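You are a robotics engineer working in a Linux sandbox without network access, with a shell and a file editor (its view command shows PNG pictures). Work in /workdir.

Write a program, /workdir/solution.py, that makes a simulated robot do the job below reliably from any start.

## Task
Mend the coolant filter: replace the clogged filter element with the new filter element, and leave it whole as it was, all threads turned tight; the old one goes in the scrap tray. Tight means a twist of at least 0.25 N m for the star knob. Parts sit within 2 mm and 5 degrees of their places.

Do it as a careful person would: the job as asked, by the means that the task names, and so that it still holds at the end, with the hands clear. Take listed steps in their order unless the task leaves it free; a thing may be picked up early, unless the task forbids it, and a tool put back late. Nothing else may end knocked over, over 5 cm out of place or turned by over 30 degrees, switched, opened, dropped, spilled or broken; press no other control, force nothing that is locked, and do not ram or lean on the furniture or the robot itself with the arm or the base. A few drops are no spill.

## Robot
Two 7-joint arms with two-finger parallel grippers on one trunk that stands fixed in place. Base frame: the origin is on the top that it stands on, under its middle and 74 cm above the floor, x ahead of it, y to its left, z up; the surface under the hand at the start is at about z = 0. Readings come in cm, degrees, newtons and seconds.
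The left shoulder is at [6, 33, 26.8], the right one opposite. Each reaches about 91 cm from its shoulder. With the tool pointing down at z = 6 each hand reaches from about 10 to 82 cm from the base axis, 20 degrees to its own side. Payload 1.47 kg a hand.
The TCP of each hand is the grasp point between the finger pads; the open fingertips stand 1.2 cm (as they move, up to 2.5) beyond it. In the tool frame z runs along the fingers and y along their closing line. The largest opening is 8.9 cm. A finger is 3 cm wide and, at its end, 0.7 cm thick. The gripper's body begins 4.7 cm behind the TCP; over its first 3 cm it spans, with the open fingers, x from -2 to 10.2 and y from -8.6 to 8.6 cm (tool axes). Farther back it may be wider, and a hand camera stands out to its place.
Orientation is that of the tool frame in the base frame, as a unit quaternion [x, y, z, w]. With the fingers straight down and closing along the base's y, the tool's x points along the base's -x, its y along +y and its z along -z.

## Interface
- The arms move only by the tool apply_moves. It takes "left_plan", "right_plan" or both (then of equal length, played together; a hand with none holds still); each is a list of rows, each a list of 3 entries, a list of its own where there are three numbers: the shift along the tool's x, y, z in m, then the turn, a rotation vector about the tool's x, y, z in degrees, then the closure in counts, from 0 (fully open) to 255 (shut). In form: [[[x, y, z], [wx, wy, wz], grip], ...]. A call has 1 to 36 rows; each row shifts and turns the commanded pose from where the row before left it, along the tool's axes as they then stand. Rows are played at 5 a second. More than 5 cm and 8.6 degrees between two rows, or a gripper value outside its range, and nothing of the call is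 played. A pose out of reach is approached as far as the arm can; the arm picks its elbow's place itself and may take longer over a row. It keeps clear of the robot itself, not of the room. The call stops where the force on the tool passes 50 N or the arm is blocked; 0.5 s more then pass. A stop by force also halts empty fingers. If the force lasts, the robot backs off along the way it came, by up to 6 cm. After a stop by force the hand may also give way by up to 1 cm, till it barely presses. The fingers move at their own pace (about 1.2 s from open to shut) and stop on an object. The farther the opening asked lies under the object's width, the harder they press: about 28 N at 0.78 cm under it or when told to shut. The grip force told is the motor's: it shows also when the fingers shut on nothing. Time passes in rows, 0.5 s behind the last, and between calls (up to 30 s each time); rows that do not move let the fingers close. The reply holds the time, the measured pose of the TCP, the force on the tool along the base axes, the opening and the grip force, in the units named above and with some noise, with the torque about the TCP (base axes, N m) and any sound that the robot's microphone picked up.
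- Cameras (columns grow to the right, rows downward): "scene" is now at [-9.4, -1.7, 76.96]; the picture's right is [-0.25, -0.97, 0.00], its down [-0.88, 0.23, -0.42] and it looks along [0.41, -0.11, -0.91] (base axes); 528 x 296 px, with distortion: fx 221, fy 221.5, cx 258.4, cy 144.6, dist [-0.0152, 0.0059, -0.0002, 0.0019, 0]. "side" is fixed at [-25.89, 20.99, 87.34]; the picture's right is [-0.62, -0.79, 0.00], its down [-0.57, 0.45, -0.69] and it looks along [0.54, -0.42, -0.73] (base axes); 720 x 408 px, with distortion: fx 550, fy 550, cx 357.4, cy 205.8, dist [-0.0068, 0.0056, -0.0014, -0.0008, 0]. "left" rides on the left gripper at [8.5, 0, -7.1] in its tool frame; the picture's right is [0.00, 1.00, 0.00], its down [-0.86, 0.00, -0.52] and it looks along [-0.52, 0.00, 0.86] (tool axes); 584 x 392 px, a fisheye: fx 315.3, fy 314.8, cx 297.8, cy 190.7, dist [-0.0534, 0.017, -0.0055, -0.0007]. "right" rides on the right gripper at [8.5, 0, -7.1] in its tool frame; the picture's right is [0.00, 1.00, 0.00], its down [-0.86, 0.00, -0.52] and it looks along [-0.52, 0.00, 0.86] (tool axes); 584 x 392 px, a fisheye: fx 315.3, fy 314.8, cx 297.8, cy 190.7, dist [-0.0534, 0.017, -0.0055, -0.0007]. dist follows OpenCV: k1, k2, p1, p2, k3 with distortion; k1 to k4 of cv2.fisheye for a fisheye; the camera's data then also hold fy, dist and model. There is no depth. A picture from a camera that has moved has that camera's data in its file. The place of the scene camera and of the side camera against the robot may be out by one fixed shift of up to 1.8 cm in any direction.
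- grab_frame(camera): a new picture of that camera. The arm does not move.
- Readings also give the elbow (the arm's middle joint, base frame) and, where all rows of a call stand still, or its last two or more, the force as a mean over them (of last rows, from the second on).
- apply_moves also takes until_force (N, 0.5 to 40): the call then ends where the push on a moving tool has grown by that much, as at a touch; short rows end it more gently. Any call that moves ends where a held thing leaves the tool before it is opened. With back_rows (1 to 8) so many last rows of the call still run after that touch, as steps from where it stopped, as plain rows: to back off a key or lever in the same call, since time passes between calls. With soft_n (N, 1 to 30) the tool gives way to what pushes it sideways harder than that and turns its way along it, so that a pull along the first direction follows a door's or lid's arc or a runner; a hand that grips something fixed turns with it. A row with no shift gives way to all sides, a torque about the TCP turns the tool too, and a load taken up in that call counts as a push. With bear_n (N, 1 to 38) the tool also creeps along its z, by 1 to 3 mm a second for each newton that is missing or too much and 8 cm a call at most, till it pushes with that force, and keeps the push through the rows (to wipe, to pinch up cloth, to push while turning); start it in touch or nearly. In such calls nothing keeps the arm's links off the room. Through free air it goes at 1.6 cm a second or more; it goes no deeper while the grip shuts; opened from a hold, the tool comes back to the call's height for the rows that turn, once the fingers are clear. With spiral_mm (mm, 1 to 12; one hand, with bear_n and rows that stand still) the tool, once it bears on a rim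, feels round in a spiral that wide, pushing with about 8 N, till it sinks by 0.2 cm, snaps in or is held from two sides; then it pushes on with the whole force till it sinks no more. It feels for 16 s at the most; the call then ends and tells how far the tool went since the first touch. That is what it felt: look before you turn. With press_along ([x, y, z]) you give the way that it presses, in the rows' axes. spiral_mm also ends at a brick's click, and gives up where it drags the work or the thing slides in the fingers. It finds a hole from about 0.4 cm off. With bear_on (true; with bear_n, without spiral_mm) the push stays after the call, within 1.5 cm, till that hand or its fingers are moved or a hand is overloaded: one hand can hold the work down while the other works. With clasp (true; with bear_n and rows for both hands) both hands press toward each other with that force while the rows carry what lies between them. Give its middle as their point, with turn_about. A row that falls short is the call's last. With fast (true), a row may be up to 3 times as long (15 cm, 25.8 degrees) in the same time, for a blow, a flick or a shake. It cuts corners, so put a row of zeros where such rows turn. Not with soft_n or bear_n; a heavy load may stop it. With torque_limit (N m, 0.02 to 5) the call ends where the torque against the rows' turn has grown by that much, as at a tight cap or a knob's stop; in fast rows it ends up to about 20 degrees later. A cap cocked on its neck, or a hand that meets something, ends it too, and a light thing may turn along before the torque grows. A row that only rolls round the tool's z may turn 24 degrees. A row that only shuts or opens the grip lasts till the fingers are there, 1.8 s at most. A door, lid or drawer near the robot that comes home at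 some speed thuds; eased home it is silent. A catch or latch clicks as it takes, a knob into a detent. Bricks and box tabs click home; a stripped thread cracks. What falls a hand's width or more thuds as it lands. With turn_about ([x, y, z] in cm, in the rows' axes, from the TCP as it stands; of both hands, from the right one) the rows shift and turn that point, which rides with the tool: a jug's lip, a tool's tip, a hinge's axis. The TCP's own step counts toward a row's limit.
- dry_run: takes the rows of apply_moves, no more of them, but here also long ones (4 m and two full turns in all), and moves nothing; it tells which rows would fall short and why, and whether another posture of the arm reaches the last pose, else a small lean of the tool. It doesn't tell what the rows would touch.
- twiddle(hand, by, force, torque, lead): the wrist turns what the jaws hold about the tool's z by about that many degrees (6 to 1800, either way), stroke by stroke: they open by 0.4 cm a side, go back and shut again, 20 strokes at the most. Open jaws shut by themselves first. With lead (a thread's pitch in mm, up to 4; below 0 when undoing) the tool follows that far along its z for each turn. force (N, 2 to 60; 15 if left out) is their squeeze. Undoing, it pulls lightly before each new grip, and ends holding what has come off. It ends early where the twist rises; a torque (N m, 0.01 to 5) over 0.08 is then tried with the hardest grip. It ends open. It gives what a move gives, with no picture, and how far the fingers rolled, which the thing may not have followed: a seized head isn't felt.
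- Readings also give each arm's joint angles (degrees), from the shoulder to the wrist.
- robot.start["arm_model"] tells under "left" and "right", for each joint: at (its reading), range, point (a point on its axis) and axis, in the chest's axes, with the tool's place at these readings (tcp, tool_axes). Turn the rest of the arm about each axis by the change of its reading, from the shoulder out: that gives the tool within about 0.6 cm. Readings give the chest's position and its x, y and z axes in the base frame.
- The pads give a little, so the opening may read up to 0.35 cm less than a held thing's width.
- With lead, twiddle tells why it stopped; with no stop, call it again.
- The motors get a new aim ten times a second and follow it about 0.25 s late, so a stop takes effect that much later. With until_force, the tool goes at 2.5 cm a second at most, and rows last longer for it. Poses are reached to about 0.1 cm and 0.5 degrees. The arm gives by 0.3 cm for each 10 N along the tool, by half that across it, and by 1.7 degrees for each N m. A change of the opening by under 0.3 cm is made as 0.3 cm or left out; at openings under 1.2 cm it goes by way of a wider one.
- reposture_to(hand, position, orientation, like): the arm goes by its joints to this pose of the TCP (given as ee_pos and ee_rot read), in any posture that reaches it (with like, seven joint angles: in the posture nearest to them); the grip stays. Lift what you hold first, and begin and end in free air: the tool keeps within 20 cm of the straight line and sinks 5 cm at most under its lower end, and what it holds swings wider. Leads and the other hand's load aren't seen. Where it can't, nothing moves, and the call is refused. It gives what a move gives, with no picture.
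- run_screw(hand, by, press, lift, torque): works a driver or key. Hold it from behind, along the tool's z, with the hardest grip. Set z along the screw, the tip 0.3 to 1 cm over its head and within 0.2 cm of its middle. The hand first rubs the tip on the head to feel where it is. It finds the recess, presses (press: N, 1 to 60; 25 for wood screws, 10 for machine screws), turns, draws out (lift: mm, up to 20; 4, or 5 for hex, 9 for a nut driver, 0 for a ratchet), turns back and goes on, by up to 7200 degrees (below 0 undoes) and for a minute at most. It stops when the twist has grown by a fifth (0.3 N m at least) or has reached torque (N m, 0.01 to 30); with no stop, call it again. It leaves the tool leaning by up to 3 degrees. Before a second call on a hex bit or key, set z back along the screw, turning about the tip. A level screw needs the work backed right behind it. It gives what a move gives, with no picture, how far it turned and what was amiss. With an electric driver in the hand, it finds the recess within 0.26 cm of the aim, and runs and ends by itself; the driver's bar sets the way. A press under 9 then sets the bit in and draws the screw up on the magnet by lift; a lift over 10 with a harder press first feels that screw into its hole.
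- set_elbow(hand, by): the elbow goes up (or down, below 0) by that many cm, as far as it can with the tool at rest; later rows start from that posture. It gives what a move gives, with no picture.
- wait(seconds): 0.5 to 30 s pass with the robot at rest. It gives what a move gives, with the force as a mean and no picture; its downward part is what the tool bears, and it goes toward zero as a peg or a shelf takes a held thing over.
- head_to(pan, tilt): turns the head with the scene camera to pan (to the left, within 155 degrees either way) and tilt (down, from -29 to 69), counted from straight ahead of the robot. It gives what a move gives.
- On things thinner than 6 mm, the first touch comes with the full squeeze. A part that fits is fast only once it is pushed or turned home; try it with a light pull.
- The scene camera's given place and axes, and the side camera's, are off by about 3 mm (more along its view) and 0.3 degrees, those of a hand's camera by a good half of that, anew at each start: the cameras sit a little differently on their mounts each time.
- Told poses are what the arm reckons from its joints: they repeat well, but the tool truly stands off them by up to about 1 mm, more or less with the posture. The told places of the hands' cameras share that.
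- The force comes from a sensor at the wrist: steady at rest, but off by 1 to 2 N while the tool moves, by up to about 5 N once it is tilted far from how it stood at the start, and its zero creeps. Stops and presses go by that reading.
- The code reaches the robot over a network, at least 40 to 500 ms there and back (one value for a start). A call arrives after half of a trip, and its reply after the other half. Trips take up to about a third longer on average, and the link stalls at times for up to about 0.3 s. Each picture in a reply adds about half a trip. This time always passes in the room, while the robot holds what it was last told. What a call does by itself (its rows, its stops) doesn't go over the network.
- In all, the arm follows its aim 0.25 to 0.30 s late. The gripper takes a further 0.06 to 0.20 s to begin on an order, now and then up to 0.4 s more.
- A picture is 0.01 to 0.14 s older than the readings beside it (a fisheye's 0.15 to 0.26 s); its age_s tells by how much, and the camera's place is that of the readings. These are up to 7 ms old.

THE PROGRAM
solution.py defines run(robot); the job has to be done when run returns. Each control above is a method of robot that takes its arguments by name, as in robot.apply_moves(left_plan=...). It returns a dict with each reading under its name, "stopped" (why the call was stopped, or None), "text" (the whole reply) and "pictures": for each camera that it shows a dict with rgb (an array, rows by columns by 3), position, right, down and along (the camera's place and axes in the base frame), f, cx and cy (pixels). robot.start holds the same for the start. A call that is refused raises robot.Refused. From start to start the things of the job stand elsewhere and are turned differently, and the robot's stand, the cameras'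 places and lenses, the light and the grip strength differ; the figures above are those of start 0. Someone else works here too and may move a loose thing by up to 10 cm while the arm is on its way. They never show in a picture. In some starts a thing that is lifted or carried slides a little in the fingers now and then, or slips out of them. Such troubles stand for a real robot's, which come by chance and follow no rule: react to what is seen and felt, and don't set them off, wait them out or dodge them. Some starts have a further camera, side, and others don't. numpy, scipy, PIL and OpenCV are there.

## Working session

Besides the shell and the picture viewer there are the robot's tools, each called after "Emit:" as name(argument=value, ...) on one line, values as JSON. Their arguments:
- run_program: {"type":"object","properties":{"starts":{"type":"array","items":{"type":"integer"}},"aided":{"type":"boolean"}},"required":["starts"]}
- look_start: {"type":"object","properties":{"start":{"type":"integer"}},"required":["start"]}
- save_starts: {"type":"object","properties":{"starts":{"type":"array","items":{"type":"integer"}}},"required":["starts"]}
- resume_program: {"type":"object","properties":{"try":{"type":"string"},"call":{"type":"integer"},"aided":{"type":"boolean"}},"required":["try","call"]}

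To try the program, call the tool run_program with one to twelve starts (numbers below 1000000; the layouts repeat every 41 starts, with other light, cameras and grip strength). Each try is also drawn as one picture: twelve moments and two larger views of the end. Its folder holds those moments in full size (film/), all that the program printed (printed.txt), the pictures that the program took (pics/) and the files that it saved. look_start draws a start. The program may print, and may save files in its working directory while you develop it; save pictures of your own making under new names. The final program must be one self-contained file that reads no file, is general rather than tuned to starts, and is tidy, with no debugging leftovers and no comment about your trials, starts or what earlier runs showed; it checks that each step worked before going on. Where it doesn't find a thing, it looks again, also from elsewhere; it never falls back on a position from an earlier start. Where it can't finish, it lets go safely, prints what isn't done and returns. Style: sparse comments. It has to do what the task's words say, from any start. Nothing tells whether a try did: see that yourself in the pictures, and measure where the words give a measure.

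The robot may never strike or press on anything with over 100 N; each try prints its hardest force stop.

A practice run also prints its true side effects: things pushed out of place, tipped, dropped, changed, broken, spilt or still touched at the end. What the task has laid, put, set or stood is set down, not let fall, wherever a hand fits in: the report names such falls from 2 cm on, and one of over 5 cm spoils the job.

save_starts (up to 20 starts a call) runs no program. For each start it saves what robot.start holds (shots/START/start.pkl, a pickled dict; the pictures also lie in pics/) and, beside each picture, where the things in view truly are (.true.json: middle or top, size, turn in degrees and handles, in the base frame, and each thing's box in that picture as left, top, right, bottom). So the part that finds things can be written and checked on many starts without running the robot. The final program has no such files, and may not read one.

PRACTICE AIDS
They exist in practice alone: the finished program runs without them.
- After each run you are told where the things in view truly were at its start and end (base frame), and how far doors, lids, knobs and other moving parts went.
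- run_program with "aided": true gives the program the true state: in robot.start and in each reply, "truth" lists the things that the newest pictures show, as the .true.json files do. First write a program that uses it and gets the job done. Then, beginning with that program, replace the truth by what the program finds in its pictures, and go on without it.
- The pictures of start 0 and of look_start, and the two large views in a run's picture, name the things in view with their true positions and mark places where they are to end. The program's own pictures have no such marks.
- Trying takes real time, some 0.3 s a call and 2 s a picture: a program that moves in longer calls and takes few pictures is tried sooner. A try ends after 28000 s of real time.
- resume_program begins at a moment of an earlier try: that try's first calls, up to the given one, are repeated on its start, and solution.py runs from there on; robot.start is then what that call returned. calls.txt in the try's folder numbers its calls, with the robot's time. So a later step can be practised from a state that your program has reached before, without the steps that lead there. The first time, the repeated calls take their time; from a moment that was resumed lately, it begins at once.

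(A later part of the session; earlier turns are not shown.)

View /workdir/runs/034_start201/film.png

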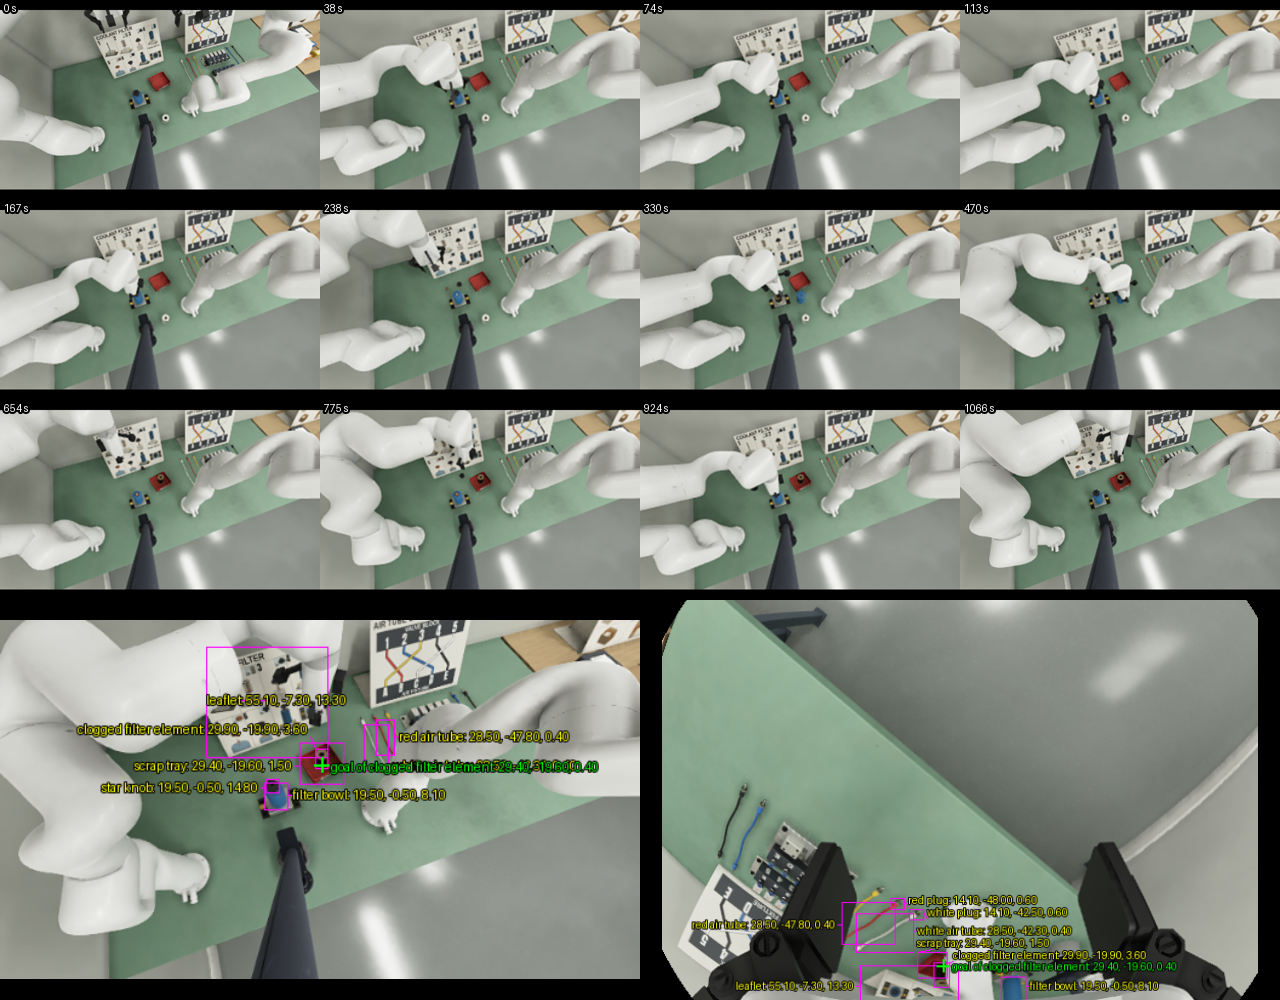

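View /workdir/runs/034_start40/film.png

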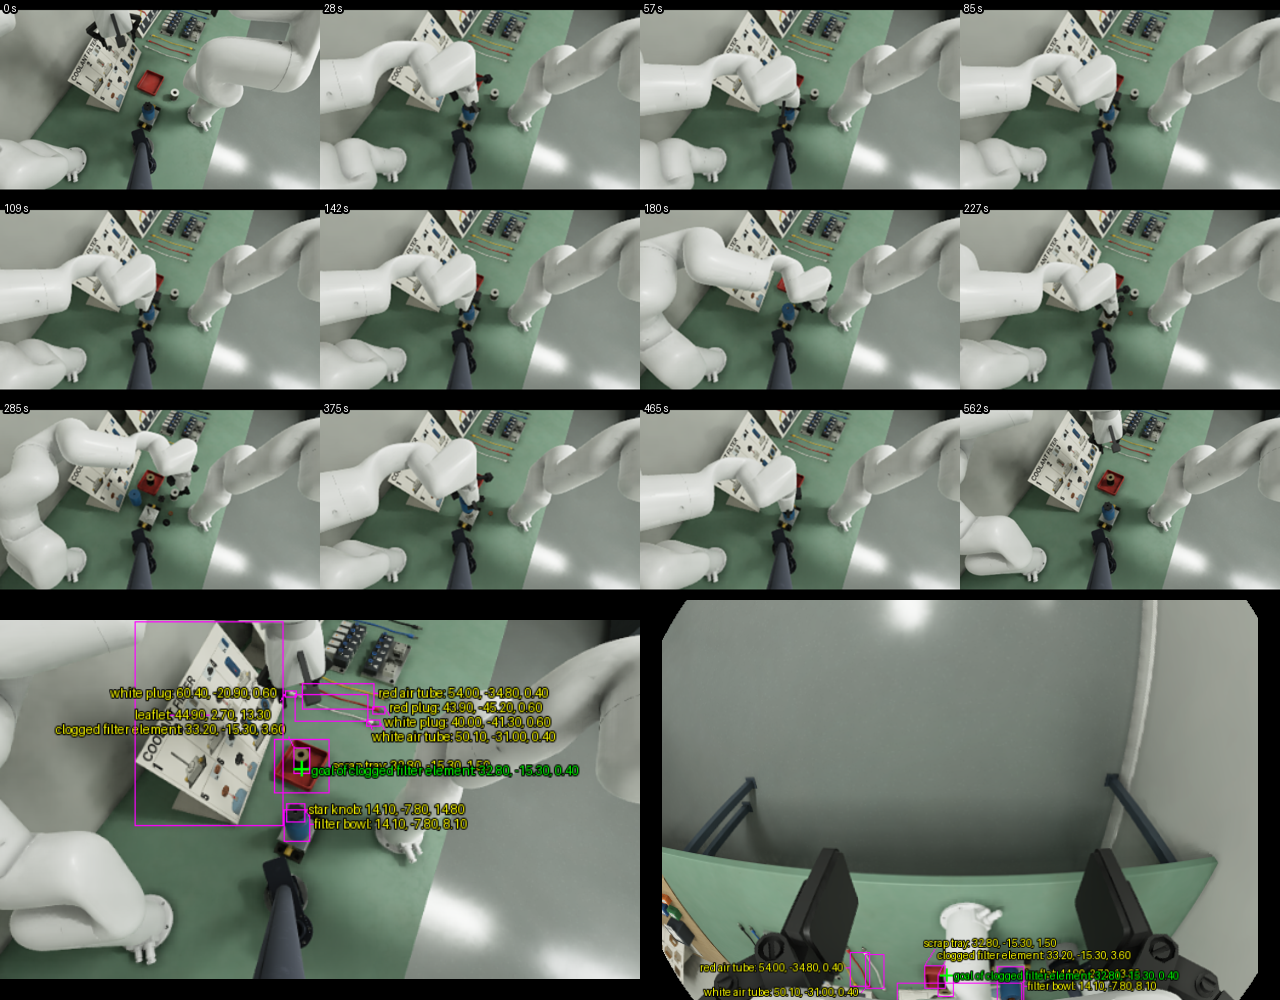

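```bash
cd /workdir && cmp solution.py runs/034_start40/solution.py && cmp solution.py dev/final_034.py && echo "solution.py is the tested file"; for s in 198 201; do echo "== $s"; cut -c1-200 runs/034_start$s/printed.txt; done; grep -n "#" solution.py | grep -v -- "# ----" | cut -c1-130; grep -nE "^(import|from) " solution.py
```

```text
solution.py is the tested file
== 198
Trying again: sealing collar: the fingers did not close on it
The filter has its new element, and the knob is tight at 0.34 N m.
== 201
Trying again: stopped in row 7 (left hand): the held thing left the tool
Trying again: star knob: the fingers did not close on it
Trying again: stopped in row 15 (left hand): the held thing left the tool
The filter has its new element, and the knob is tight at 0.37 N m.
70:    seat: float     # height of its foot when it is fitted
71:    hold: float     # height above its foot of the pads' middle
73:    gap: float      # opening of the jaws round it
74:    rests: tuple    # tilts at which it can come to rest
166:PLATE, BLOCK, PORTS = (7.1, 3.8), (4.2, 3.8), (7.0, 0.9)        # half sides
168:PAD = 1.3       # from the TCP to the pads' middle
184:    bench = green > np.percentile(green, 93) - 0.16      # the greenest large area, whatever the camera's cast
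188:    unlit = ramp(pink - 0.125 + 0.1 * ramp(-1.2 - light, 0.6), 0.08)     # dark faces take on some of the bench's green
399:    # A lobed rim is judged by the round rim that stands for it.
576:FOLDED, REACH = 22, 62.5    # from the shoulder to the wrist, with some play left in the elbow
577:ELBOW_GAP = 14              # from the elbow's middle to a wall
598:        self.beyond = lambda points: -np.inf        # how far points lie beyond the room that it has
815:        self.free[1:] = (self.cells[..., 0] < 14) & (abs(self.cells[..., 1]) < 42)      # the robot's own place
883:SNUG, TIGHT, FIRM = 0.2, 0.28, 0.33     # N m
884:PATIENCE = 1500                         # seconds for one step
910:    pose: Pose              # in the tool frame, as it is believed to be
911:    taken: Pose             # in the tool frame, as it was taken
912:    seen: Pose              # in the tool frame, as the camera then showed it
1317:            self.spoilt_moves.append(move)      # until it has worked
1463:            if rest and part is not OLD:        # it has to be taken again, from its top
2:from contextlib import suppress
3:from dataclasses import dataclass
4:from functools import lru_cache, partial
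5:from itertools import product
7:import cv2
8:import numpy as np
9:from scipy.spatial import ConvexHull
10:from scipy.spatial.transform import Rotation
```

```bash
cd /workdir && cmp solution.py dev/final_034.py && echo same && python3 -m py_compile solution.py && echo compiles && grep -nE "open\(|pickle|np\.load|imread|truth" solution.py | head
```

```text
same
compiles
852:    def is_open(self, place):
1129:            return score > 0.25 and self.space.is_open(middle) and all(b.distance(middle) > 0 for b in others)
```

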